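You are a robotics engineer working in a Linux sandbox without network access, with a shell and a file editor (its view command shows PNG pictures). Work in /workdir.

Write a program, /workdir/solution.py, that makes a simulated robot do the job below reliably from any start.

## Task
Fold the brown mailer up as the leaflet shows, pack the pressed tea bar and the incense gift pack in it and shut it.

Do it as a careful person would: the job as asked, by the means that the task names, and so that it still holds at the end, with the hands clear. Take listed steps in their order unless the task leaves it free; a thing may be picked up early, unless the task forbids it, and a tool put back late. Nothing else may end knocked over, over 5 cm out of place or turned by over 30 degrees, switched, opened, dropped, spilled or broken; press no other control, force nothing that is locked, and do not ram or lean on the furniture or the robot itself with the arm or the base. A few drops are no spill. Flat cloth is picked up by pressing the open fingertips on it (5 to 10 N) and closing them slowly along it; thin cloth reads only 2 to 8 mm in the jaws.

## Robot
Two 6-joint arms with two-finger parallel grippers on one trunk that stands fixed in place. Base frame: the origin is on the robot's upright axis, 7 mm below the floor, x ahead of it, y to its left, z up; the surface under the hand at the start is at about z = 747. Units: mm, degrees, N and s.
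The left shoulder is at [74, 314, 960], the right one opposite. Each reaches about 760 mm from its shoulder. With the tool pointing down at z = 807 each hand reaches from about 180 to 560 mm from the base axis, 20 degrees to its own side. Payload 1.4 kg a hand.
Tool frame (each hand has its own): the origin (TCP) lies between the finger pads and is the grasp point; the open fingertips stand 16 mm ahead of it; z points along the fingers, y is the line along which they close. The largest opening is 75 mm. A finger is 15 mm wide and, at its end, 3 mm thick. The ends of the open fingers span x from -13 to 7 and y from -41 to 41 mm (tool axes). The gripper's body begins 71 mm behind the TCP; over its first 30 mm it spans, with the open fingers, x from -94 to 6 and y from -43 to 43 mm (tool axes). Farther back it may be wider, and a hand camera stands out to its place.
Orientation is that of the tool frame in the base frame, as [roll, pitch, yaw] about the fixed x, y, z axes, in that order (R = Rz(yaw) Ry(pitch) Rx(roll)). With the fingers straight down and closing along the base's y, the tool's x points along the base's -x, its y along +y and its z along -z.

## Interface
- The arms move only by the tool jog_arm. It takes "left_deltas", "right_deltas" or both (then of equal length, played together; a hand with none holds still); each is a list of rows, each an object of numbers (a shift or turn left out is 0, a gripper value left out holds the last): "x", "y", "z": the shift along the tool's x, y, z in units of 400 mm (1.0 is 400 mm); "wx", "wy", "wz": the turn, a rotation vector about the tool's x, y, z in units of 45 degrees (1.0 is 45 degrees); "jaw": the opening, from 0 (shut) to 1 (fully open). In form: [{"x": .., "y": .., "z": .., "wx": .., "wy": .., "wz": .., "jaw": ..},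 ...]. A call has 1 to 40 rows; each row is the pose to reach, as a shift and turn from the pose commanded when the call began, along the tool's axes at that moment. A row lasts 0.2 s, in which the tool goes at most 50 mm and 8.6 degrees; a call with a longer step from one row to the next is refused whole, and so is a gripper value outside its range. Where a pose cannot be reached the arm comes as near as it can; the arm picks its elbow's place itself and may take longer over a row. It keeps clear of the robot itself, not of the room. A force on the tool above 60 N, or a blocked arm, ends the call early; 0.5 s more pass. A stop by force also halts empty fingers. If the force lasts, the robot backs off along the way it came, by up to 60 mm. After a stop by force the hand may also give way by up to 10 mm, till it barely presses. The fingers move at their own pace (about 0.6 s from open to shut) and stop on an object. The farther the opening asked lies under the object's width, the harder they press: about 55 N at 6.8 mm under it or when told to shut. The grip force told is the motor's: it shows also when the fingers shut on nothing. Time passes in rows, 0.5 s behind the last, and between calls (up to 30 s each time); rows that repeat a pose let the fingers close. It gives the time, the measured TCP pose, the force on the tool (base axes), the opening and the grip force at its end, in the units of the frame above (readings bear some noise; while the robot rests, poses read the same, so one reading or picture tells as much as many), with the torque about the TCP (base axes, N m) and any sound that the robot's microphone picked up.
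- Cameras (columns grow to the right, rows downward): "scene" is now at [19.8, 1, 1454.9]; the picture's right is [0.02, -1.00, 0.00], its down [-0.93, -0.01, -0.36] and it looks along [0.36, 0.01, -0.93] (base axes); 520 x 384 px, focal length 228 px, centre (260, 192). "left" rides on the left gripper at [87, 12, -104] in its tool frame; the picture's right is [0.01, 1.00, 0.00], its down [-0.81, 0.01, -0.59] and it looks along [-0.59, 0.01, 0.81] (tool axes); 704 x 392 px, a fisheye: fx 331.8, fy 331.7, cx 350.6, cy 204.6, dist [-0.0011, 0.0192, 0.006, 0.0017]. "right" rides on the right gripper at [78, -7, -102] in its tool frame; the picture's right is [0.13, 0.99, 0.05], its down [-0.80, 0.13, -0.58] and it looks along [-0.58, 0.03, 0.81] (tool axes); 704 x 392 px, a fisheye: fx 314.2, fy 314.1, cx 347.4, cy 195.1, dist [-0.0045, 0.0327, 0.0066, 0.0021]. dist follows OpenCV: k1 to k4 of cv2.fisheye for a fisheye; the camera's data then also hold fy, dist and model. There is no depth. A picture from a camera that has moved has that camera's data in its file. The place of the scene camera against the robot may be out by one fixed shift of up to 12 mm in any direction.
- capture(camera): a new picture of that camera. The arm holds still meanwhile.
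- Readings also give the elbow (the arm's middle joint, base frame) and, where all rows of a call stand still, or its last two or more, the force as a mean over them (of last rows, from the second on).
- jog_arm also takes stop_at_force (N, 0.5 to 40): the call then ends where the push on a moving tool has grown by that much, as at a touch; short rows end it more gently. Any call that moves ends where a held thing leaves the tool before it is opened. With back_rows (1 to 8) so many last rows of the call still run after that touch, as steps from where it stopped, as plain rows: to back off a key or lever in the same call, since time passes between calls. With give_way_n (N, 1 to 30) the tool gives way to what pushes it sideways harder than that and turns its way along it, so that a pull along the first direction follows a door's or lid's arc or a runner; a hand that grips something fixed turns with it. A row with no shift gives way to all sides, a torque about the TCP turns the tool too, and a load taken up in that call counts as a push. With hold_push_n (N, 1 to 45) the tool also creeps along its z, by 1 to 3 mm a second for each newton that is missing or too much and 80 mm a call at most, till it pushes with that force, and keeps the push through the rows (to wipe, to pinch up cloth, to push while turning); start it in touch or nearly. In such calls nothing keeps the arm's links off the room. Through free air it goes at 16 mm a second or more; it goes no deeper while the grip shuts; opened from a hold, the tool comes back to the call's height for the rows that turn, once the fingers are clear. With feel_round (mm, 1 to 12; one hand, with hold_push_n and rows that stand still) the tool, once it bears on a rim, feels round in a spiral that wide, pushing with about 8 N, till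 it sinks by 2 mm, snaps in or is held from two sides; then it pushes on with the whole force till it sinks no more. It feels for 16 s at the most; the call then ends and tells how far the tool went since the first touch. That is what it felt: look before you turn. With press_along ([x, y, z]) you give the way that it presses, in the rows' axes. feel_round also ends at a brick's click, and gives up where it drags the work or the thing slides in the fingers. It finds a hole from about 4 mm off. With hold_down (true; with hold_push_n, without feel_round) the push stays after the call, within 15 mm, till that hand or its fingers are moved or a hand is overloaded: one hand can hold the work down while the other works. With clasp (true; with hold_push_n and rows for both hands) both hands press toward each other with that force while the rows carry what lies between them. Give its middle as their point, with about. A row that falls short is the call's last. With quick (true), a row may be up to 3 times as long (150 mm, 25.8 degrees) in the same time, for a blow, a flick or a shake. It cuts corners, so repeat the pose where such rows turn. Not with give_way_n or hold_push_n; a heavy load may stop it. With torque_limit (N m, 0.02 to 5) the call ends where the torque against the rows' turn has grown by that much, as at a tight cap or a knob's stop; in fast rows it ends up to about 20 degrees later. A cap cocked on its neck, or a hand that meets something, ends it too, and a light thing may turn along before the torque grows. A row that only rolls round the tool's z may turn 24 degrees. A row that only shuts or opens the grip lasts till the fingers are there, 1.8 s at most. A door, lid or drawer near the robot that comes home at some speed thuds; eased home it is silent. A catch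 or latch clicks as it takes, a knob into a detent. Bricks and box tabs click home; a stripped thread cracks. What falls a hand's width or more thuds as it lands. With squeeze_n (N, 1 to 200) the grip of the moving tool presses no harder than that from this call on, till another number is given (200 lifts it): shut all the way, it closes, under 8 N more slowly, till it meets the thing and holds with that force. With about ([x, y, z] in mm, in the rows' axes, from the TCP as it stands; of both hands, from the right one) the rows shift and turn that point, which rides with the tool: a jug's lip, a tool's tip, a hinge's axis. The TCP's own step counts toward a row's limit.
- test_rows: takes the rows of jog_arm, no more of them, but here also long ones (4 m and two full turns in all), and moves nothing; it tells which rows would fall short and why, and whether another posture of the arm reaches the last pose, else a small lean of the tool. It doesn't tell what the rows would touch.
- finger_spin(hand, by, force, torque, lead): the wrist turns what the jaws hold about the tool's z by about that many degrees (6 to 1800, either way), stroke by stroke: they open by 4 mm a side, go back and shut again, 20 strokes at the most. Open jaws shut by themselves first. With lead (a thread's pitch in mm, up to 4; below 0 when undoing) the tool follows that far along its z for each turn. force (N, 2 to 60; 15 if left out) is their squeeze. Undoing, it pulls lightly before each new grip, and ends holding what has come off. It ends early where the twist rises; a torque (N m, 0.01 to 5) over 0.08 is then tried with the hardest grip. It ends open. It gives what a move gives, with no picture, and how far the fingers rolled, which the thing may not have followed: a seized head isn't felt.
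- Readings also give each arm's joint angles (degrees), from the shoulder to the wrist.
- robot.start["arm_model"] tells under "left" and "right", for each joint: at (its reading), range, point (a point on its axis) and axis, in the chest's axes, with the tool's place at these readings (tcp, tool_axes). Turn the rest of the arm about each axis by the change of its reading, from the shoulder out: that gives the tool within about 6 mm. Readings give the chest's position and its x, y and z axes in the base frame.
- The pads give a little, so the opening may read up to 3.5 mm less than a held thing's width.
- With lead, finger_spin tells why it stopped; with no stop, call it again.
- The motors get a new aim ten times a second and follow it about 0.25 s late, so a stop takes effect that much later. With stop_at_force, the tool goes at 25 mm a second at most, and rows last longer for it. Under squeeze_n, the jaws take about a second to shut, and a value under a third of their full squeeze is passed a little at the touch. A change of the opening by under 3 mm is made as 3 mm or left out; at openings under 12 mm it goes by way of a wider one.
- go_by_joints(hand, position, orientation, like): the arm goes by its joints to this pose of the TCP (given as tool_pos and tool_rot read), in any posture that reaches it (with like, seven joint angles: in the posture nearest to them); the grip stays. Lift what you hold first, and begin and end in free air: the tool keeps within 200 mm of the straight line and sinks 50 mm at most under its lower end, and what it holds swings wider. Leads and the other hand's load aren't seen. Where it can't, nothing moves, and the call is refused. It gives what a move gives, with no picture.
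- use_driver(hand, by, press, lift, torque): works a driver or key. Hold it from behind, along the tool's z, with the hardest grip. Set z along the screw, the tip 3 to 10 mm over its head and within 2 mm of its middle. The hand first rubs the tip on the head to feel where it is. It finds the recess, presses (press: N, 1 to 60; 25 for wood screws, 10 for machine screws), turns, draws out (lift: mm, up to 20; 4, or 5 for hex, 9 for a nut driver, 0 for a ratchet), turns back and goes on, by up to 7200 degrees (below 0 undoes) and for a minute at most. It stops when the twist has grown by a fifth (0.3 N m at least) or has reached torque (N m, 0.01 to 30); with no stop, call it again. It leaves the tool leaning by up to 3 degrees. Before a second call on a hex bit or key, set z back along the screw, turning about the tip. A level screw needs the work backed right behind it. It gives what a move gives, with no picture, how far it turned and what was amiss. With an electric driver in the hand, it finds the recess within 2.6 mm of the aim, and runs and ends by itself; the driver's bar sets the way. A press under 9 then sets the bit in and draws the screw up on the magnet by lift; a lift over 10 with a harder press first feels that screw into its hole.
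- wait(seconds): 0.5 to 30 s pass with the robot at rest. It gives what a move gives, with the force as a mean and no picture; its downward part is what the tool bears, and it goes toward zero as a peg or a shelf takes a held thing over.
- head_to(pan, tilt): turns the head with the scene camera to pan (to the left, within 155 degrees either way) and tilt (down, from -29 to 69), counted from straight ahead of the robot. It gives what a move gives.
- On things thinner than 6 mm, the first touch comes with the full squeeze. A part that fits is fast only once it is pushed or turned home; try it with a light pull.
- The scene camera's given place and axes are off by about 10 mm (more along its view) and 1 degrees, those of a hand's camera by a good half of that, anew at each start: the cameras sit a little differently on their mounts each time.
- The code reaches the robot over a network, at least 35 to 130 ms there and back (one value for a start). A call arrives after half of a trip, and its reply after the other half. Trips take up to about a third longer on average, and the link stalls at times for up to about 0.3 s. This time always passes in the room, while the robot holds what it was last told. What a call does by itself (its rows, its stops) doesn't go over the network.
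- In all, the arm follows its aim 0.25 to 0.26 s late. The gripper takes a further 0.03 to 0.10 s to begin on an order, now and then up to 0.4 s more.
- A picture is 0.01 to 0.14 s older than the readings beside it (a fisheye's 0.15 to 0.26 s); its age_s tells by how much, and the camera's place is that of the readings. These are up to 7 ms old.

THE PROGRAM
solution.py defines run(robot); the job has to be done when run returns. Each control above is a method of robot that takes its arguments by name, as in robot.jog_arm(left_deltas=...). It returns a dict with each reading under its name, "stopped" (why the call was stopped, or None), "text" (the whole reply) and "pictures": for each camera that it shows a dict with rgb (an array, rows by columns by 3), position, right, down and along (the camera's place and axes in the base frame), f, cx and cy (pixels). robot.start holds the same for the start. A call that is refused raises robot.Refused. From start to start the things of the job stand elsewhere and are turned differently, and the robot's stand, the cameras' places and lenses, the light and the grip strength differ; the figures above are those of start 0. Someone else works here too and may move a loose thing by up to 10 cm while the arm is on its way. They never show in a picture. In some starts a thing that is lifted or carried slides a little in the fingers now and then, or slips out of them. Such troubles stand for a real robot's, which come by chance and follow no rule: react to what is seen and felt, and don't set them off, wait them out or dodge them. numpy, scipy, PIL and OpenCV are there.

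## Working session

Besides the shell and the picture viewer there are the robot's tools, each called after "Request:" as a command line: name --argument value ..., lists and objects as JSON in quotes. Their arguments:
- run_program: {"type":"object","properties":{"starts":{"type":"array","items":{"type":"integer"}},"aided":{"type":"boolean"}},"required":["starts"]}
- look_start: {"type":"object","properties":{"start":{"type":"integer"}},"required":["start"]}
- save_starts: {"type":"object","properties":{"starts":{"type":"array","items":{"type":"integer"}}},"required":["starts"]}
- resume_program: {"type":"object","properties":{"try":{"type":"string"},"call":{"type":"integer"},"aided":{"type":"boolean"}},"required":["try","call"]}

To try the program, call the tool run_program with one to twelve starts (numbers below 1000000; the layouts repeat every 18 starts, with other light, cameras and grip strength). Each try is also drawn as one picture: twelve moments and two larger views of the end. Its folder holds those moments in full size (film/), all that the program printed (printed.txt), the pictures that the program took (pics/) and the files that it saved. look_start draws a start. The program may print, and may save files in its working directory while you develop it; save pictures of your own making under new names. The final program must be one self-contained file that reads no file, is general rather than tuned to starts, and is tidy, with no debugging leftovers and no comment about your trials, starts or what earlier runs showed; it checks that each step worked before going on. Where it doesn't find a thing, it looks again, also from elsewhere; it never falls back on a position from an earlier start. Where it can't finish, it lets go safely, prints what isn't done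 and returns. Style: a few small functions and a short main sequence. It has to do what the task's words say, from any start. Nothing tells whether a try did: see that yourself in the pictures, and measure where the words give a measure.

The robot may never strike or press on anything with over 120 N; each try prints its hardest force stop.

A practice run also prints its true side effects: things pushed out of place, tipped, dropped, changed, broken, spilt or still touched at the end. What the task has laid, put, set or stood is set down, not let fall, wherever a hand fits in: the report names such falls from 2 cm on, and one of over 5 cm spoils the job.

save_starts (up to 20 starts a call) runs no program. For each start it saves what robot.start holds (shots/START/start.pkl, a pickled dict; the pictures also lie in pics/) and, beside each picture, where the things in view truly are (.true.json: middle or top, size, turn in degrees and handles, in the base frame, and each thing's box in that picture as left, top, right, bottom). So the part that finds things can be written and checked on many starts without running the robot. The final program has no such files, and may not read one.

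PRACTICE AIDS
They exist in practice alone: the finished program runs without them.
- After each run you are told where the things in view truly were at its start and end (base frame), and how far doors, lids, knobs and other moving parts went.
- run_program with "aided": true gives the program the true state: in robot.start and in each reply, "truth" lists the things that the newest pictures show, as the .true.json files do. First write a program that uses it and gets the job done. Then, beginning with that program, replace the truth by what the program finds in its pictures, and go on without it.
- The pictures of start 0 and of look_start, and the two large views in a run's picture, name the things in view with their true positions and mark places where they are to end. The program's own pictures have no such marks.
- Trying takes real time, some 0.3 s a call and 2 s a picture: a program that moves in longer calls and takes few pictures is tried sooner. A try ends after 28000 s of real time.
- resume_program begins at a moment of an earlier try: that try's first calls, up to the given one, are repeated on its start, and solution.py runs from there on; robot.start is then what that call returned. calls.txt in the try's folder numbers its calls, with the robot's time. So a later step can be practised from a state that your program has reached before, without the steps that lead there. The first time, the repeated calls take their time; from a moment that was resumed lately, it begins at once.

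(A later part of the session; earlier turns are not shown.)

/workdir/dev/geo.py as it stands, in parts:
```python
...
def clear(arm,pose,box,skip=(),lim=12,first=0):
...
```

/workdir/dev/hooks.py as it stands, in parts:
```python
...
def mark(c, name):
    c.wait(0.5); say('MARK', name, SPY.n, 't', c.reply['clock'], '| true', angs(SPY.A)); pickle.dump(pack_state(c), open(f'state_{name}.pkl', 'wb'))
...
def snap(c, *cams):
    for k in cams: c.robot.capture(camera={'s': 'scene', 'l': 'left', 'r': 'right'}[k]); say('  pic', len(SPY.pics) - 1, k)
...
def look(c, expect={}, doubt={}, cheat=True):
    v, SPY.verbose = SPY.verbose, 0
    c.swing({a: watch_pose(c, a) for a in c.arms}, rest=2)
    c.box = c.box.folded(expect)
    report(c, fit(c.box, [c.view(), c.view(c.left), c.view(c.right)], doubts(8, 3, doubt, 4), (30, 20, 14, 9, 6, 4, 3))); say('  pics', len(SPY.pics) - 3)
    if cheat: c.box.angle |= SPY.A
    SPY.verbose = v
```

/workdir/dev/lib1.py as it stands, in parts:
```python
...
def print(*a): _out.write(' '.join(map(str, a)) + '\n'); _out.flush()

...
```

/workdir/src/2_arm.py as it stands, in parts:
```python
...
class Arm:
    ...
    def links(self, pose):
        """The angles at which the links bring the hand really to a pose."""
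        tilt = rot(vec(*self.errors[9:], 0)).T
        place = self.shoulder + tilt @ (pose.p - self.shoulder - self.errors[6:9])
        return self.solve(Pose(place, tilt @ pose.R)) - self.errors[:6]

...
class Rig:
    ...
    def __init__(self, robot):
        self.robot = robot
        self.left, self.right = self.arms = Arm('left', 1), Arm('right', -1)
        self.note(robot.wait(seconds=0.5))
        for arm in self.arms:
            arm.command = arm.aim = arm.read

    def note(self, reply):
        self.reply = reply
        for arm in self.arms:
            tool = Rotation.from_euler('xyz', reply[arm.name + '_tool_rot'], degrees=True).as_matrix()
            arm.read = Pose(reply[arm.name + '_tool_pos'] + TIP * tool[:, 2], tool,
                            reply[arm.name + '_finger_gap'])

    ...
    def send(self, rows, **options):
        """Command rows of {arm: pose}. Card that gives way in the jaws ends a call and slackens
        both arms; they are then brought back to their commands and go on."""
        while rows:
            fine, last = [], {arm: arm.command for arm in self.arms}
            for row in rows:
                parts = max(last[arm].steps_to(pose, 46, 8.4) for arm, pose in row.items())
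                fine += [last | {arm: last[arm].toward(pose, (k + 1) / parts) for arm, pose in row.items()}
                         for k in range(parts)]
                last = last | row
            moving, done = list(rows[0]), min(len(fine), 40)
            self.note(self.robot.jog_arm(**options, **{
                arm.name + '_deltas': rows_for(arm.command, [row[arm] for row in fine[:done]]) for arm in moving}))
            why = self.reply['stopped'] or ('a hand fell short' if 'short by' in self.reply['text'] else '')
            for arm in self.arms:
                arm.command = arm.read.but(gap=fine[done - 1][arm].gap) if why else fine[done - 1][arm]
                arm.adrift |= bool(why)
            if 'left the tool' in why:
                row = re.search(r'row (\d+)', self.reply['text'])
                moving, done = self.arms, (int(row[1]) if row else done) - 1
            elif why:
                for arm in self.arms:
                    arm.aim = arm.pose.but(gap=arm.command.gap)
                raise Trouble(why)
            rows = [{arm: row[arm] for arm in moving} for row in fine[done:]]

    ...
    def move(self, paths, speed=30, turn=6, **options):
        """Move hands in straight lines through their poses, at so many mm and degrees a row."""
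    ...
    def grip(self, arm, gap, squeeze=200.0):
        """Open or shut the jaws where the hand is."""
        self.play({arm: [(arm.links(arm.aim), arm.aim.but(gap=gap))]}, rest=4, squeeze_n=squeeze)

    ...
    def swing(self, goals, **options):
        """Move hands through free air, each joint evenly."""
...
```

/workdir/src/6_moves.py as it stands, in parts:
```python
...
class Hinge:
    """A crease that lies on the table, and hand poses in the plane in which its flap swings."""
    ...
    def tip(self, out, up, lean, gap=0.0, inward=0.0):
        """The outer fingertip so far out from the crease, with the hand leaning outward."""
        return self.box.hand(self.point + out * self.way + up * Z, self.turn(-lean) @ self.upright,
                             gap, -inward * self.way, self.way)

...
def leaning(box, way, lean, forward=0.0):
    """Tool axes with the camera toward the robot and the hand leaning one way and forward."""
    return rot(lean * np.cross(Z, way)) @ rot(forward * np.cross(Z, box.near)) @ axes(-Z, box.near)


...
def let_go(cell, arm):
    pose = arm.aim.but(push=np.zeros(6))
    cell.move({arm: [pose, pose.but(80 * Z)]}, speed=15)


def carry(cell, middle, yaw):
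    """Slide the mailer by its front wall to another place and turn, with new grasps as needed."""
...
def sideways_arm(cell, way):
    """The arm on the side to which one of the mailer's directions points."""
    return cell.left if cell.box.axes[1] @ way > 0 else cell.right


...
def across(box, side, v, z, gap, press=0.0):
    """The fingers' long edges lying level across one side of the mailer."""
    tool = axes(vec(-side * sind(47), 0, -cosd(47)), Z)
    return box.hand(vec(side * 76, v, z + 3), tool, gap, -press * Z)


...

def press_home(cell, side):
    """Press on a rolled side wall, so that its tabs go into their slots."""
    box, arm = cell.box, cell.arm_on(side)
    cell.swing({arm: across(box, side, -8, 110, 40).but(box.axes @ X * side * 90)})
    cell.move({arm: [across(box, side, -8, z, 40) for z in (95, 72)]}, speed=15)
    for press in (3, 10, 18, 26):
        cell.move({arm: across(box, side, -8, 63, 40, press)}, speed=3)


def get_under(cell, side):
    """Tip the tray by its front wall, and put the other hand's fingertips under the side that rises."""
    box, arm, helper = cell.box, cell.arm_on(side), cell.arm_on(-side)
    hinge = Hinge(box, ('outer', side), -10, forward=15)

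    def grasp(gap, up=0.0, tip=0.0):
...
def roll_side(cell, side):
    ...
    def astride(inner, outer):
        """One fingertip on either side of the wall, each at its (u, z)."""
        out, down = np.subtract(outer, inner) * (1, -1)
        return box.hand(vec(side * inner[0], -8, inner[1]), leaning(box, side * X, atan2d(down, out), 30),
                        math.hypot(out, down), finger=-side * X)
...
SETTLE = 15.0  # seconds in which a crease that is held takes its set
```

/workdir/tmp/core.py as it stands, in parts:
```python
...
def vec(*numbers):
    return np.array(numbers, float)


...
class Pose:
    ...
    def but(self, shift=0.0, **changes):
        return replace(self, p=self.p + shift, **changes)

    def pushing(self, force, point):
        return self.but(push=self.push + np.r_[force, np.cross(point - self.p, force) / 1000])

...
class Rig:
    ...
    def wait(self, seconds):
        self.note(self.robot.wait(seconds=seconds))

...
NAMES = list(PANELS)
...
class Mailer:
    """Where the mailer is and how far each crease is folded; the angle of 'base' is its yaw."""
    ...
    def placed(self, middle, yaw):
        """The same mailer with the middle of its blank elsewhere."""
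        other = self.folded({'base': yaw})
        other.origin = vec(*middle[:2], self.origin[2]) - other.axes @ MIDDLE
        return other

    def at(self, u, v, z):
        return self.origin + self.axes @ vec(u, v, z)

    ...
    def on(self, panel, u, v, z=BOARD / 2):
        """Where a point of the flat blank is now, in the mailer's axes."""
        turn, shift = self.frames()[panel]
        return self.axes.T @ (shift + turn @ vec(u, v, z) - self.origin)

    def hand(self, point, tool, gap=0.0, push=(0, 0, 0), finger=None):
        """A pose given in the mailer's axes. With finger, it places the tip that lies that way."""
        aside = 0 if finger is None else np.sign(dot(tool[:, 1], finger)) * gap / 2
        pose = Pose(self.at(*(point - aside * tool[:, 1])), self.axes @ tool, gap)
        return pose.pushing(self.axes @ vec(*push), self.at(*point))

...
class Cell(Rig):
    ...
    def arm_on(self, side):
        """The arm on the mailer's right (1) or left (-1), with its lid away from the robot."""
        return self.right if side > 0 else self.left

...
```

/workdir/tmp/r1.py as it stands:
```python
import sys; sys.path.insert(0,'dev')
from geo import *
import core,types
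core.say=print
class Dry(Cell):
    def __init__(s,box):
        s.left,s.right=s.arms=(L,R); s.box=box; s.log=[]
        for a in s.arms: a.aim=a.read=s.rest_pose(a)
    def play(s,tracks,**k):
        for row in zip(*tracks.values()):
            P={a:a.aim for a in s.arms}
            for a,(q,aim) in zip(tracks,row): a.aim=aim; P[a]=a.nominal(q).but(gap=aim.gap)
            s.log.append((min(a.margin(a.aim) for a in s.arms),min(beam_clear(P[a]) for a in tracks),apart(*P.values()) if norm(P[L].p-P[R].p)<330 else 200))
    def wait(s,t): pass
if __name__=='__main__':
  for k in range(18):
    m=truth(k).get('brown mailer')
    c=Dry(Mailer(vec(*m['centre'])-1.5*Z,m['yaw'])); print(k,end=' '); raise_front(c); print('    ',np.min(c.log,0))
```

```bash
cd /workdir && ./o 70
```

```text
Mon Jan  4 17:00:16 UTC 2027
/workdir/runs/040_start17
273 r[ 77.2 -11.8  64.5] F[ 2 -1  6] g39.6/0 | Rt=80 Lbe=88 Lfe=90 Ri=99 Ro=90 Rbe=90 F=90 B=91 M(415, 7, 735, -91, 0) heard: click, click
  fit 784 origin [407.3   5.9 730.7] err [-7.7 -1.1] -0.1 | yaw=-91 F=89 B=92 Tk=12 Rfe=90 Rbe=90 Ro=90 Rt=91 Ri=89 Lfe=90 Lbe=87 | true F=90 B=91 Tk=12 Rfe=90 Rbe=90 Ro=90 Rt=91 Ri=89 Lfe=90 Lbe=87
  pics 0
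MARK right 284 t 706.7 | true F=90 B=91 Tk=12 Rfe=90 Rbe=90 Ro=90 Rt=91 Ri=89 Lfe=90 Lbe=87
285 l[-236.1  -13.4   50.6] F[1 0 2] g0.0/45 r[ 34.9 -52.9  93.3] F[ 3 -3 -1] g50.2/0 | F=90 Rt=91 Ri=89 Ro=90 Tk=12 B=91 Lfe=90 M(415, 7, 735, -91, 0)
286 l[-233.9  -12.2    4.7] F[ 0 -1  2] g0.0/45 r[ 37.  -55.7  30.1] F[0 0 1] g2.2/57 | Lbe=87 M(417, 7, 740, -91, 5)
287 r[ 41.2 -57.3  39. ] F[-2  2 -1] g2.2/58 | M(415, 4, 750, -92, 6)
  pic 3 l
289 l[-207.6  -12.6    5. ] F[-1  2 -2] g0.0/44 | 
290 r[ 35.7 -53.5 100.4] F[ 0 -1 -2] g50.2/0 | Li=2 Lt=3 Lo=3 M(415, 2, 738, -92, 2)
  pic 4 l
292 r[174.6 -50.  129.8] F[-1  2  0] g50.2/0 | M(415, 1, 738, -92, 2)
293 r[166.   -9.1 110.1] F[0 1 1] g40.3/0 | M(415, 0, 737, -92, 2)
294 r[75.6 -9.8 74.3] F[0 0 1] g40.3/0 | M(415, -1, 737, -92, 1)
295 r[ 77.9 -11.8  63.8] F[ 1 -1  5] g40.1/0 | Lo=5 M(415, -1, 736, -92, 1)
296 r[ 78.  -12.4  61.9] F[ 0 -2 12] g40.1/0 | Lo=6 M(415, -1, 735, -92, 0)
297 r[ 76.9 -13.6  61.8] F[ 0 -2 21] g40.1/0 | Rt=91
298 r[ 78.  -17.1  56.8] F[ 0 -3 29] g40.1/0 | Rt=94 Ri=87 Lo=5 M(416, -1, 736, -92, 0)
299 l[-114.7  -12.2   97. ] F[-2  0 -1] g0.0/44 | Li=5 Lt=6 Ro=90 Lo=72 Lbe=88 M(416, -1, 737, -92, 2)
300 l[-103.7   -8.2   86. ] F[-1  1  0] g34.8/0 | Ro=90 Lo=89 Lbe=89 M(416, -1, 736, -92, 1)
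301 l[-92.4  -4.6  69.8] F[-3 -1  3] g64.1/0 | Lt=32 Li=13 Lo=90
302 l[-79.5  -3.3  58.6] F[-2 -2  3] g54.0/0 | Lt=65 Li=12 Ri=86 M(416, -1, 735, -92, 0)
303 l[-73.   -1.3  46. ] F[-1 -3  2] g47.3/0 | Lt=95 Li=11 Lo=90
304 l[-74.7   1.   35.1] F[-1 -1  2] g39.6/0 | Li=32 Lt=98
305 l[-80.3   1.5  25.7] F[ 0 -2  3] g30.0/0 | Li=54
306 l[-81.5   0.4  23.3] F[ 0 -1  6] g23.3/5 | Li=62
307 l[-85.3   1.3  21.9] F[ 1  0 -1] g13.9/2 | Li=103 Lfe=90 Lt=71 stopped in row 2 (left hand): the held thing left the tool; the commanded pose is now the measured one
308 l[-85.3   1.1  19.4] F[0 0 3] g13.9/2 r[ 74.7 -20.5  58.7] F[-1 -3 32] g40.3/0 | 
309 l[-87.3   0.9  19. ] F[0 0 4] g9.1/22 | Lt=77 F=89
  pic 5 s
311 | 
312 l[-87.    1.3  20.1] F[0 0 0] g13.0/0 | Li=102 left hand out of reach, approached as far as the arm can: row 1 (row 1: the arm can't take that pose from this posture; short by 0.0 mm and 3.0 degrees)
Traceback (most recent call last):
  File "solution.py", line 1189, in run
    trial(c)
    ~~~~~^^^
  File "solution.py", line 1218, in trial
    roll_side(c,-1); snap(c,'l')
    ~~~~~~~~~^^^^^^
  File "solution.py", line 1108, in roll_side
    cell.grip(arm, 13)
    ~~~~~~~~~^^^^^^^^^
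  File "solution.py", line 286, in grip
    self.play({arm: [(arm.links(arm.aim), arm.aim.but(gap=gap))]}, rest=4, squeeze_n=squeeze)
    ~~~~~~~~~^^^^^^^^^^^^^^^^^^^^^^^^^^^^^^^^^^^^^^^^^^^^^^^^^^^^^^^^^^^^^^^^^^^^^^^^^^^^^^^^
  File "solution.py", line 264, in play
    self.send([dict(zip(orders, row)) for row in zip(*orders.values())], **options)
    ~~~~~~~~~^^^^^^^^^^^^^^^^^^^^^^^^^^^^^^^^^^^^^^^^^^^^^^^^^^^^^^^^^^^^^^^^^^^^^^
  File "solution.py", line 253, in send
    raise Trouble(why)
<run_path>.Trouble: a hand fell short

END 312 | true F=89 B=91 Tk=12 Rfe=90 Rbe=90 Ro=90 Rt=94 Ri=86 Lfe=90 Lbe=90 Lo=90 Lt=78 Li=102
```

```bash
cd /workdir && tail -8 runs/040_start17/calls.txt | cut -c1-600; grep -h "short by" runs/*/out.txt | cut -c1-330 | sed 's/.*| //' | tail -20; ls runs/040_start17/pics | head -30
```

```text
305 745.0 s jog_arm
306 746.0 s jog_arm
307 747.3 s jog_arm
308 749.3 s jog_arm
309 751.2 s jog_arm
310 751.3 s capture
311 756.9 s wait
312 758.1 s jog_arm
F=1 M[397  37 735] -87 t0 right hand out of reach, approached as far as the arm can: row 4 (row 4: the arm would meet the other arm; short by 4.0 mm and 1.0 degrees)
F=1 M[397  36 735] -87 t0 right hand out of reach, approached as far as the arm can: row 2 (row 2: the arm would meet the other arm; short by 4.0 mm and 0.0 degrees)
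F=1 M[397  36 735] -87 t0 right hand out of reach, approached as far as the arm can: row 1 (row 1: the arm would meet the other arm; short by 8.0 mm and 1.0 degrees)
 M[413  37 735] -80 t0 right hand out of reach, approached as far as the arm can: row 2 (row 2: the arm would meet the other arm; short by 4.0 mm and 0.0 degrees)
 M[413  37 735] -80 t0 right hand out of reach, approached as far as the arm can: row 7 (row 7: the arm would meet the robot's body; short by 7.0 mm and 5.0 degrees)
Rt=35 right hand out of reach, approached as far as the arm can: row 1 (row 1: the arm can't take that pose from this posture; short by 0.0 mm and 3.0 degrees)
 left hand out of reach, approached as far as the arm can: row 5 (row 5: the arm would meet the robot's body; short by 7.0 mm and 1.0 degrees)
Li=102 left hand out of reach, approached as far as the arm can: row 1 (row 1: the arm can't take that pose from this posture; short by 0.0 mm and 3.0 degrees)
335_scene.json
335_scene.png
336_left.json
336_left.png
337_right.json
337_right.png
342_left.json
342_left.png
345_left.json
345_left.png
365_scene.json
365_scene.png
```

```bash
cd /workdir && cat > solution.py <<'E'
def run(robot):
    o=open('out.txt','w')
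    def show(r):
        o.write('\n'.join(l for l in r['text'].split('\n') if not l.startswith(('chest','head','left_elbow','right_elbow','right_torque','right_finger','right_gripper','right_tool_rot')))+'\n--\n')
    show(robot.wait(seconds=.5))
    show(robot.jog_arm(left_deltas=[{'jaw':13/75}]*5,squeeze_n=200))
    show(robot.jog_arm(left_deltas=[{'jaw':13/75}]*3,right_deltas=[{'x':0}]*3))
    show(robot.jog_arm(left_deltas=[{'jaw':0}]*5,squeeze_n=20))
    show(robot.jog_arm(left_deltas=[{'jaw':13/75,'z':-0.002}]*5,squeeze_n=200))
    o.close()
E
```

```text
(no output)
```

Request:
resume_program --try "040_start17" --call 311

```text
start 17: the program ran to its end; ended at 764 s after 5 calls; force stops 0; side effects: gift mailer left inner is still touched; gift mailer right roll is still touched; picture: runs/041_start17/film.png
truly, at the start (base frame, mm): brown mailer middle [395.0, 37.0, 735.0], turned -88.0 degrees; pressed tea bar middle [402.0, 321.0, 743.0], turned -76.0 degrees; brown mailer inside top [399.0, 37.0, 736.0], turned -88.0 degrees; incense gift pack middle [464.0, -356.0, 742.0], turned -45.0 degrees; brown mailer right inner wall middle [402.0, -156.0, 735.0], turned to 0.0 degrees (shut 90.0, open 0.0); brown mailer left outer wall middle [391.0, 165.0, 735.0], turned to -0.0 degrees (shut 90.0, open 0.0); brown mailer right wall top middle [401.0, -124.0, 735.0], turned to 0.0 degrees (shut 90.0, open 0.0); brown mailer left wall top middle [390.0, 198.0, 735.0], turned to 0.0 degrees (shut 90.0, open 0.0); brown mailer left front ear middle [309.0, 153.0, 735.0], turned to -0.0 degrees (shut 90.0, open 0.0); brown mailer right outer wall middle [400.0, -91.0, 735.0], turned to -0.0 degrees (shut 90.0, open 0.0);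 brown mailer left inner wall middle [388.0, 230.0, 735.0], turned to 0.0 degrees (shut 90.0, open 0.0); brown mailer right front ear middle [317.0, -84.0, 735.0], turned to -0.0 degrees (shut 90.0, open 0.0); brown mailer left back ear middle [473.0, 158.0, 735.0], turned to 0.0 degrees (shut 90.0, open 0.0); brown mailer right back ear middle [482.0, -79.0, 735.0], turned to 0.0 degrees (shut 90.0, open 0.0); brown mailer front wall middle [312.0, 34.0, 735.0], turned to 0.0 degrees (shut 90.0, open 0.0); brown mailer back wall middle [479.0, 40.0, 735.0], turned to -0.0 degrees (shut 90.0, open 0.0)
truly, at the end (base frame, mm): brown mailer middle [416.0, -1.0, 735.0], turned -92.0 degrees; pressed tea bar middle [402.0, 321.0, 743.0], turned -76.0 degrees; brown mailer inside top [420.0, -1.0, 736.0], turned -92.0 degrees; incense gift pack middle [464.0, -356.0, 742.0], turned -45.0 degrees; brown mailer left outer wall middle [419.0, 97.0, 765.0], turned to 89.6 degrees (shut 90.0, open 0.0); brown mailer left inner wall middle [419.0, 90.0, 766.0], turned to 98.8 degrees (shut 90.0, open 0.0); brown mailer left front ear middle [388.0, 95.0, 763.0], turned to 89.5 degrees (shut 90.0, open 0.0); brown mailer right wall top middle [413.0, -96.0, 794.0], turned to 93.5 degrees (shut 90.0, open 0.0); brown mailer left wall top middle [419.0, 94.0, 795.0], turned to 80.6 degrees (shut 90.0, open 0.0); brown mailer left back ear middle [449.0, 93.0, 763.0], turned to 89.5 degrees (shut 90.0, open 0.0); brown mailer right inner wall middle [413.0, -93.0, 765.0], turned to 86.0 degrees (shut 90.0, open 0.0); brown mailer right outer wall middle [413.0, -100.0, 765.0], turned to 89.5 degrees (shut 90.0, open 0.0); brown mailer right back ear middle [443.0, -97.0, 763.0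], turned to 89.5 degrees (shut 90.0, open 0.0); brown mailer right lid wing middle [466.0, -111.0, 847.0], turned to 0.0 degrees (shut 90.0, open 0.0); brown mailer front wall middle [362.0, 0.0, 764.0], turned to 89.3 degrees (shut 90.0, open 0.0); brown mailer left lid wing middle [472.0, 106.0, 847.0], turned to 0.5 degrees (shut 90.0, open 0.0)
truly, parts that move: brown mailer right inner wall turns from 90 (shut) to 0 (open) degrees: 0 at the start, 0 to 102.2 on the way, 86 at the end; brown mailer left outer wall turns from 90 (shut) to 0 (open) degrees: -0 at the start, -0 to 90.4 on the way, 89.6 at the end; brown mailer right wall top turns from 90 (shut) to 0 (open) degrees: 0 at the start, 0 to 94 on the way, 93.5 at the end; brown mailer left wall top turns from 90 (shut) to 0 (open) degrees: 0 at the start, -0.3 to 98.4 on the way, 80.6 at the end; brown mailer left front ear turns from 90 (shut) to 0 (open) degrees: -0 at the start, -0 to 90.3 on the way, 89.5 at the end; brown mailer right outer wall turns from 90 (shut) to 0 (open) degrees: -0 at the start, -0 to 90.3 on the way, 89.5 at the end; brown mailer left inner wall turns from 90 (shut) to 0 (open) degrees: 0 at the start, 0 to 103 on the way, 98.8 at the end; brown mailer right front ear turns from 90 (shut) to 0 (open) degrees: -0 at the start, -0 to -0 on the way, -0 at the end
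```

```bash
cd /workdir && ./o 90
```

```text
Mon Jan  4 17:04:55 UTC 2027
/workdir/runs/041_start17
clock: 758.0
left_tool_pos: [411.4, 86.0, 772.1]
left_tool_rot: [-178.9, 35.3, 177.6]
left_force: [-0.5, -0.2, 4.2]
left_mean force: [-0.51, 0.48, 4.6]
left_torque: [0.11, 0.0, -0.1]
left_finger_gap: 9.1
left_gripper_force: 21.2
left_joint angles: [35.6, 30.7, 0.0, 122.2, -4.1, 107.5, 27.9]
right_tool_pos: [390.7, -78.8, 799.2]
right_force: [-1.8, 0.3, 32.4]
right_mean force: [-1.97, 0.97, 31.5]
right_joint angles: [12.4, 37.9, 0.0, 121.6, 8.7, 46.7, 107.3]
--
clock: 759.3
left_tool_pos: [411.7, 85.5, 773.0]
left_tool_rot: [-179.0, 35.5, 177.5]
left_force: [0.2, 0.6, 0.0]
left_mean force: [0.53, -0.43, 0.21]
left_torque: [-0.02, 0.0, 0.01]
left_finger_gap: 13.0
left_gripper_force: 0.0
left_joint angles: [35.7, 30.6, 0.0, 122.2, -4.1, 107.6, 27.8]
left hand out of reach, approached as far as the arm can: row 1 (row 1: the arm can't take that pose from this posture; short by 0.0 mm and 3.0 degrees)
right_tool_pos: [390.7, -78.8, 799.2]
right_force: [-1.9, -0.9, 33.3]
right_mean force: [-2.32, 0.51, 32.85]
right_joint angles: [12.4, 37.9, 0.0, 121.6, 8.7, 46.7, 107.3]
left joints allow a turn about the tool's z of: [150.0, -90.0]
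--
clock: 760.5
left_tool_pos: [411.7, 85.5, 773.0]
left_tool_rot: [-179.0, 35.5, 177.5]
left_force: [-0.5, 0.2, 0.8]
left_mean force: [0.49, -0.17, 0.04]
left_torque: [0.0, 0.0, 0.03]
left_finger_gap: 13.0
left_gripper_force: 0.1
left_joint angles: [35.7, 30.6, 0.0, 122.2, -4.1, 107.6, 27.8]
right_tool_pos: [390.7, -78.8, 799.2]
right_force: [-1.6, 0.9, 33.9]
right_mean force: [-2.09, 0.37, 33.18]
right_joint angles: [12.4, 37.9, 0.0, 121.6, 8.7, 46.7, 107.3]
left joints allow a turn about the tool's z of: [150.0, -90.0]
right joints allow a turn about the tool's z of: [0.0, -240.0]
--
clock: 762.3
left_tool_pos: [411.6, 85.5, 772.9]
left_tool_rot: [-179.1, 35.5, 177.3]
left_force: [0.5, -0.9, 0.0]
left_mean force: [0.29, -0.69, 0.12]
left_torque: [0.14, -0.02, -0.05]
left_finger_gap: 8.9
left_gripper_force: 25.8
left_joint angles: [35.7, 30.6, 0.0, 122.2, -4.1, 107.6, 27.7]
right_tool_pos: [390.7, -78.8, 799.2]
right_force: [-0.8, 1.2, 32.3]
right_mean force: [-2.02, 0.81, 32.15]
right_joint angles: [12.4, 37.9, 0.0, 121.6, 8.7, 46.7, 107.3]
left joints allow a turn about the tool's z of: [150.0, -90.0]
--
clock: 764.1
left_tool_pos: [407.1, 86.3, 766.2]
left_tool_rot: [-177.6, 37.1, 178.1]
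left_force: [0.2, -1.1, 0.8]
left_mean force: [0.77, -1.38, 0.77]
left_torque: [0.01, 0.0, 0.01]
left_finger_gap: 13.0
left_gripper_force: 0.2
left_joint angles: [35.9, 30.6, 0.0, 125.7, -9.6, 107.6, 27.9]
right_tool_pos: [390.8, -78.8, 799.2]
right_force: [-2.0, 1.5, 32.3]
right_mean force: [-1.61, 1.07, 32.22]
right_joint angles: [12.4, 37.9, 0.0, 121.6, 8.7, 46.7, 107.3]
left joints allow a turn about the tool's z of: [150.0, -90.0]
heard: click, click
--
```

```bash
cd /workdir
python3 - <<'E'
s=open('/workdir/src/2_arm.py').read()
s=s.replace("""            why = self.reply['stopped'] or ('a hand fell short' if 'short by' in self.reply['text'] else '')
""","""            short = re.search(r'short by [1-9]', self.reply['text'])
            why = self.reply['stopped'] or ('a hand fell short' if short else '')
""")
s=s.replace("""        self.reply = reply
""","""        self.reply = reply
        self.clicks += reply['text'].count('click')
""").replace("""        self.robot = robot
        self.left""","""        self.robot, self.clicks = robot, 0
        self.left""")
open('/workdir/src/2_arm.py','w').write(s)
s=open('/workdir/src/6_moves.py').read()
s=s.replace('''    cell.grip(arm, 13)
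    snap(cell, arm.name[0])  #DEV
    cell.grip(arm, 40)
    cell.move({arm: astride((75, 110), (115, 110))}, speed=10)
''','''    cell.move({arm: arm.aim.but(-Z, gap=13)}, rest=5, squeeze_n=200)
    cell.move({arm: [arm.aim.but(2 * Z, gap=40), astride((75, 110), (115, 110))]}, speed=10)


def fold_wing(cell, side):
    """Push one of the lid's wings far round, so that it springs back to square."""
    box, arm, wing = cell.box, cell.arm_on(side), ('wing', side)

    def behind(angle, lid, radius=37, off=0):
        folded = box.folded({wing: angle, 'lid': lid})
        tool = leaning(box, side * X, 45, 25 * np.clip(angle / 100, 0, 1))
        point, inner = (folded.on(wing, side * (87 + radius), 176, z) for z in (0, 1))
        reach = abs((inner - point) @ tool) @ (6, 2.5, 0) + off
        return box.hand(point - reach * (inner - point), tool, push=(inner - point) * angle / 40 * (off == 0))
    rest = box.angle[wing], box.angle['lid']
    cell.swing({arm: behind(*rest, 110, 25)})
    cell.move({arm: behind(*rest, off=25)}, speed=12)
    for stage in ((30, 6), (60, 4), (90, -3), (115, -8), (141, -10)):
        cell.move({arm: behind(*stage)}, speed=8)
    cell.insist(arm, 8)
    cell.wait(SETTLE)
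    cell.move({arm: [behind(110, -8), behind(85, -3, off=3), behind(85, -3, off=70)]}, speed=10)


def back_stop(cell):
    """Stand the fingertips behind the back wall, so that the mailer cannot slide away."""
    hinge = Hinge(cell.box, 'back')
    arm = sideways_arm(cell, Y)
    cell.swing({arm: hinge.tip(90, 70, 62)})
    cell.move({arm: [hinge.tip(20, 46, 62), hinge.behind(90, 46, 0, 62)]}, speed=10)


def fold_tuck(cell):
    """Take the tuck flap by its faces and bend it forward."""
    box, arm = cell.box, sideways_arm(cell, -Y)

    def holding(tuck, lid, gap=0, radius=18):
        point = box.folded({'tuck': tuck, 'lid': lid}).on('tuck', 0, 217.6 + radius)
        return box.hand(point, leaning(box, -Y, tuck + lid), gap)
    rest = box.angle['tuck'] + 10, box.angle['lid']
    cell.swing({arm: holding(70, 0, 70, 100)})
    cell.move({arm: [holding(*rest, 70, 70), holding(*rest, 70)]}, speed=12)
    cell.grip(arm, 0)
    for stage in ((45, -5), (70, -8), (95, -9)):
        cell.move({arm: holding(*stage)}, turn=3)
    cell.wait(SETTLE)
    cell.move({arm: [holding(60, -3), holding(60, -3, 50, 20), holding(60, -3, 50, 85)]}, speed=12, turn=4)


def shut_lid(cell):
    """Steer the tuck flap in behind the front wall with one finger; the other brings the lid down."""
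    box, arm = cell.box, sideways_arm(cell, -Y)
    tool = leaning(box, -Y, 5)

    def steering(tuck, lid, radius, force=0.0, off=1.0):
        folded = box.folded({'tuck': tuck, 'lid': lid})
        point, inner = (folded.on('tuck', 0, 217.6 + radius, z) for z in (-off, 1 - off))
        return box.hand(point, tool, 70, force * (inner - point), finger=-Y)
    rest = box.angle['tuck'], box.angle['lid']
    cell.move({arm: [arm.aim.but(20 * Z), steering(*rest, 45, off=35)]}, speed=12)
    for stage in ((*rest, 42), (80, 15, 42, 2), (100, 20, 40, 4), (112, 30, 38, 5), (112, 40, 36, 5),
                  (112, 50, 35, 5), (110, 60, 34, 5), (108, 68, 32, 5)):
        cell.move({arm: steering(*stage)}, speed=5)
    snap(cell, 's', 'r')  #DEV
    for v, z in ((-66, 68), (-80, 64), (-104, 62)):
        cell.move({arm: box.hand(vec(0, v, z), tool, 70, finger=-Y)}, speed=5)
    for press in (4, 10):
        cell.move({arm: box.hand(vec(0, -36, 61), tool, 70, -press * Z, finger=Y)}, speed=5)
    cell.wait(SETTLE)
    let_go(cell, arm)
''')
s=s.replace('''    return box.hand(vec(side * 76, v, z + 3), tool, gap, -press * Z)
''','''    return box.hand(vec(side * 78, v, z + 3), tool, gap).pushing(-press * Z, box.at(side * 95, v, z))
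''')
s=s.replace('''def press_home(cell, side):
    """Press on a rolled side wall, so that its tabs go into their slots."""
    box, arm = cell.box, cell.arm_on(side)
    cell.swing({arm: across(box, side, -8, 110, 40).but(box.axes @ X * side * 90)})
    cell.move({arm: [across(box, side, -8, z, 40) for z in (95, 72)]}, speed=15)
    for press in (3, 10, 18, 26):
        cell.move({arm: across(box, side, -8, 63, 40, press)}, speed=3)
''','''def press_home(cell, side):
    """Press on a rolled side wall: its tabs go into their slots, and the mailer is held."""
    box, arm = cell.box, cell.arm_on(side)
    cell.swing({arm: across(box, side, -18, 100, 40).but(box.axes @ X * side * 90)})
    cell.move({arm: [across(box, side, -18, z, 40) for z in (85, 72)]}, speed=15)
    cell.move({arm: [across(box, side, -18, 63, 40, press) for press in (3, 20)]}, speed=3)


def draw_back(cell, side):
    """Take a hand off the mailer's side, and out of the way."""
    arm = cell.arm_on(side)
    pose = arm.aim.but(push=np.zeros(6))
    cell.move({arm: [pose, pose.but(25 * Z), pose.but(cell.box.axes @ vec(side * 110, 0, 50))]}, speed=15)
''')
open('/workdir/src/6_moves.py','w').write(s)
E
cat > dev/t13.py <<'E'
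def trial(c):
    get_under(c,-1)
    c.move({c.right:c.right.aim.but(-140*Y+30*Z)})
    SPY.verbose=1
    press_home(c,1)
    SPY.verbose=0
    roll_side(c,-1)
    draw_back(c,-1)
    SPY.verbose=1
    press_home(c,-1)
    SPY.verbose=0
    draw_back(c,-1);draw_back(c,1)
    look(c,{(n,-1):88 for n in ('front ear','back ear','outer','top','inner')},{})
    mark(c,'tray')
    for side in (1,-1):
        press_home(c,-side)
        SPY.verbose=1
        fold_wing(c,side)
        SPY.verbose=0
        draw_back(c,-side)
    look(c,{('wing',1):85,('wing',-1):85},{})
    mark(c,'wings')
    carry(c,vec(395,-20),0)
    mark(c,'last')
    SPY.verbose=1
    back_stop(c); fold_tuck(c); snap(c,'s','r')
    c.box.angle|=SPY.A
    mark(c,'tuck')
    shut_lid(c); snap(c,'s','r'); c.wait(20); snap(c,'r')
E
./mk t13 040 right
cat > tmp/g2.py <<'E'
import sys; sys.path[:0]=['dev','tmp']
from r1 import *
core.snap=lambda *a:None
class D(Dry):
    def play(s,tracks,**k):
        n=len(s.log); super().play(tracks); print(np.min(s.log[n:],0),*[(a.links(a.aim).round(),clear(a,a.aim,s.box,first=2,lim=5)) for a in tracks])
    def insist(s,*a): pass
box=Mailer((410,7,735),-90)
box.angle|={n:90 for n in NAMES if n in('front','back') or (not isinstance(n,str) and n[0]!='wing')}|{'tuck':12}
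if __name__=='__main__':
    c=D(box); press_home(c,-1); fold_wing(c,1); box.angle['wing',1]=86; print(); press_home(c,1); box.angle['wing',-1]=86
    c=D(box.placed(vec(395,-20),0)); print(); back_stop(c); fold_tuck(c); c.box.angle['tuck']=50; print(); shut_lid(c)
E
python3 tmp/g2.py
```

```text
resume 040_start17 284
[ 13.4 101.3 200. ] (array([ -7.,  33., 115.,  38.,  43.,  80.]), '')
[ 13.4 176.  200. ] (array([  9.,  35., 122.,  14.,  44., 103.]), '')
[ 13.4 176.  200. ] (array([  9.,  37., 122.,  12.,  44., 103.]), '')
[ 15.1 124.4 200. ] (array([-2., 55., 60., 67., 45., -3.]), '')
[ 15.1 223.2 215.8] (array([ 6., 53., 65., 56., 45.,  9.]), '')
[ 15.1 157.9 201.6] (array([ 7., 33., 99., 30., 47., 17.]), '')
[ 15.1 125.3 188.4] (array([ 10.,  25., 114.,  12.,  51.,  26.]), '')
[ 15.1 108.5 170.1] (array([ 14.,  20., 123.,  -2.,  57.,  35.]), '')
[ 15.1 109.5 155. ] (array([ 17.,  20., 123.,  -6.,  61.,  39.]), '')
[ 15.1 114.8 144.2] (array([ 18.,  23., 120.,  -6.,  62.,  40.]), '')
[ 15.1 110.8 150.7] (array([  2.,  21., 120.,   9.,  50.,  22.]), '')

[ 15.1 115.5 229. ] (array([ -4.,  32., 117.,  35.,  43.,  84.]), '')
[ 11.8 176.  146.7] (array([ 11.,  35., 122.,  11.,  44., 106.]), '')
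[ 11.8 176.  146.5] (array([ 11.,  37., 122.,  10.,  44., 106.]), '')

[ 13.4 102.2 200. ] (array([  9.,  43., 110.,  11.,  29.,  18.]), '')
[ 13.4 120.  200. ] (array([ 21.,  49., 110., -12.,  34.,  39.]), '')
[ 18.4 112.6 156.9] (array([  4.,  28., 105.,  36.,  20.,  12.]), '')
[ 16.7 141.2  74.2] (array([30., 35., 73., 61., 71., 32.]), '')
[ 27.3 166.8  80.5] (array([30., 35., 73., 61., 71., 32.]), '')
[ 30.5 149.9  76.1] (array([24., 29., 90., 42., 54., 31.]), '')
[ 31.3 129.   70.6] (array([ 19.,  29., 107.,  13.,  33.,  36.]), '')
[ 14.5 120.   65. ] (array([ 16.,  43., 122., -61.,  16.,  76.]), '')
[ 15.7 120.1  66.7] (array([11., 24., 99., 40., 35., 20.]), '')

[-43.3 159.4  96.4] (array([ 38.,  61.,  -8., 124.,  86.,  38.]), '')
[-35.2 188.   71.6] (array([36., 50., 41., 86., 86., 37.]), '')
[  3.2 163.5  63.3] (array([33., 41., 64., 72., 86., 33.]), '')
[ 16.7 151.   55. ] (array([32., 41., 68., 68., 86., 32.]), '')
[ 21.  140.7  54.6] (array([32., 41., 73., 64., 86., 32.]), 'body/tuck:3')
[ 25.  134.5  57. ] (array([31., 41., 76., 61., 86., 31.]), 'body/tuck:-9')
[ 28.2 128.5  51.8] (array([30., 41., 80., 57., 86., 30.]), 'body/tuck:-20 cam/tuck:4')
[ 31.6 123.8  45. ] (array([29., 41., 82., 54., 86., 29.]), 'body/tuck:-13')
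[ 32.4 121.4  39. ] (array([29., 42., 84., 52., 86., 29.]), 'body/tuck:-5 body/wingR:1 neck/tuck:2')
[ 32.4 121.4  42.7] (array([27., 40., 87., 51., 86., 27.]), '')
[ 32.4 120.9  58.2] (array([25., 39., 90., 49., 85., 25.]), '')
[ 32.4 120.7  70.5] (array([22., 38., 93., 48., 85., 22.]), '')
[ 32.4 120.1  88.8] (array([22., 38., 94., 46., 85., 22.]), '')
[ 32.4 120.1  88.9] (array([22., 38., 94., 46., 85., 22.]), '')
[ 26.3 120.1  88.9] (array([22., 32., 85., 62., 85., 22.]), '')
```

```bash
cd /workdir && sed -i 's/    tool = leaning(box, -Y, 5)/    tool = leaning(box, -Y, 8, 22)/' src/6_moves.py && sed -i 's/vec(395,-20)/vec(395,-40)/' dev/t13.py tmp/g2.py && ./mk t13 040 right && python3 tmp/g2.py | tail -24 | cut -c1-70 | awk 'NR%3==1'
```

```text
resume 040_start17 284
[ 13.4 120.  200. ] (array([ 23.,  49., 108., -15.,  36.,  43.]), '')
[ 27.7 166.8  80.5] (array([27., 33., 76., 60., 71., 29.]), '')
[ 11.7 120.   65. ] (array([ 13.,  42., 123., -58.,  14.,  73.]), '')
[ 30.3 154.1  89.1] (array([41., 25., 76., 58., 99., 41.]), '')
[33.9 99.2 55.6] (array([ 34.,  18., 103.,  36.,  96.,  35.]), '')
[33.9 81.6 52.7] (array([ 31.,  20., 112.,  25.,  95.,  32.]), 'body/t
[33.9 72.7 43.4] (array([ 28.,  21., 119.,  17.,  93.,  28.]), '')
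[33.9 71.5 88.3] (array([ 22.,  20., 125.,  12.,  91.,  23.]), '')
```

Request:
resume_program --try "040_start17" --call 284 --aided true

```text
start 17: the program ran to its end; ended at 1113 s after 160 calls; force stops 0; side effects: none; picture: runs/042_start17/film.png
truly, at the start (base frame, mm): brown mailer middle [395.0, 37.0, 735.0], turned -88.0 degrees; pressed tea bar middle [402.0, 321.0, 743.0], turned -76.0 degrees; brown mailer inside top [399.0, 37.0, 736.0], turned -88.0 degrees; incense gift pack middle [464.0, -356.0, 742.0], turned -45.0 degrees; brown mailer right inner wall middle [402.0, -156.0, 735.0], turned to 0.0 degrees (shut 90.0, open 0.0); brown mailer left outer wall middle [391.0, 165.0, 735.0], turned to -0.0 degrees (shut 90.0, open 0.0); brown mailer right wall top middle [401.0, -124.0, 735.0], turned to 0.0 degrees (shut 90.0, open 0.0); brown mailer left wall top middle [390.0, 198.0, 735.0], turned to 0.0 degrees (shut 90.0, open 0.0); brown mailer left front ear middle [309.0, 153.0, 735.0], turned to -0.0 degrees (shut 90.0, open 0.0); brown mailer right outer wall middle [400.0, -91.0, 735.0], turned to -0.0 degrees (shut 90.0, open 0.0); brown mailer left inner wall middle [388.0, 230.0, 735.0], turned to 0.0 degrees (shut 90.0, open 0.0); brown mailer right front ear middle [317.0, -84.0, 735.0], turned to -0.0 degrees (shut 90.0, open 0.0); brown mailer left back ear middle [473.0, 158.0, 735.0], turned to 0.0 degrees (shut 90.0, open 0.0); brown mailer right back ear middle [482.0, -79.0, 735.0], turned to 0.0 degrees (shut 90.0, open 0.0); brown mailer front wall middle [312.0, 34.0, 735.0], turned to 0.0 degrees (shut 90.0, open 0.0); brown mailer back wall middle [479.0, 40.0, 735.0], turned to -0.0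 degrees (shut 90.0, open 0.0)
truly, at the end (base frame, mm): brown mailer middle [396.0, -187.0, 735.0], turned -7.0 degrees; pressed tea bar middle [402.0, 321.0, 743.0], turned -76.0 degrees; incense gift pack middle [464.0, -356.0, 742.0], turned -45.0 degrees; brown mailer lid middle [397.0, -177.0, 824.0], turned to 53.3 degrees (shut 90.0, open 0.0); brown mailer tuck flap middle [389.0, -245.0, 852.0], turned to 41.7 degrees (shut 90.0, open 0.0); brown mailer back wall middle [402.0, -134.0, 765.0], turned to 91.3 degrees (shut 90.0, open 0.0); brown mailer left lid wing middle [290.0, -162.0, 828.0], turned to -12.5 degrees (shut 90.0, open 0.0); brown mailer right lid wing middle [505.0, -187.0, 829.0], turned to -12.9 degrees (shut 90.0, open 0.0); brown mailer left wall top middle [301.0, -176.0, 794.0], turned to 93.3 degrees (shut 90.0, open 0.0); brown mailer front wall middle [390.0, -240.0, 764.0], turned to 91.0 degrees (shut 90.0, open 0.0); brown mailer left inner wall middle [305.0, -177.0, 765.0], turned to 86.0 degrees (shut 90.0, open 0.0); brown mailer left outer wall middle [298.0, -176.0, 765.0], turned to 89.6 degrees (shut 90.0, open 0.0); brown mailer right outer wall middle [494.0, -199.0, 765.0], turned to 89.5 degrees (shut 90.0, open 0.0); leaflet middle [819.0, -18.0, 866.0], turned -82.0 degrees
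truly, parts that move: brown mailer right inner wall turns from 90 (shut) to 0 (open) degrees: 0 at the start, 0 to 102.2 on the way, 87 at the end; brown mailer left outer wall turns from 90 (shut) to 0 (open) degrees: -0 at the start, -0 to 90.4 on the way, 89.6 at the end; brown mailer right wall top turns from 90 (shut) to 0 (open) degrees: 0 at the start, 0 to 92.4 on the way, 92.3 at the end; brown mailer left wall top turns from 90 (shut) to 0 (open) degrees: 0 at the start, -0.3 to 98 on the way, 93.3 at the end; brown mailer left front ear turns from 90 (shut) to 0 (open) degrees: -0 at the start, -0 to 90.3 on the way, 89.5 at the end; brown mailer right outer wall turns from 90 (shut) to 0 (open) degrees: -0 at the start, -0 to 90.4 on the way, 89.5 at the end; brown mailer left inner wall turns from 90 (shut) to 0 (open) degrees: 0 at the start, 0 to 108.1 on the way, 86 at the end; brown mailer right front ear turns from 90 (shut) to 0 (open) degrees: -0 at the start, -0 to -0 on the way, -0 at the end
```

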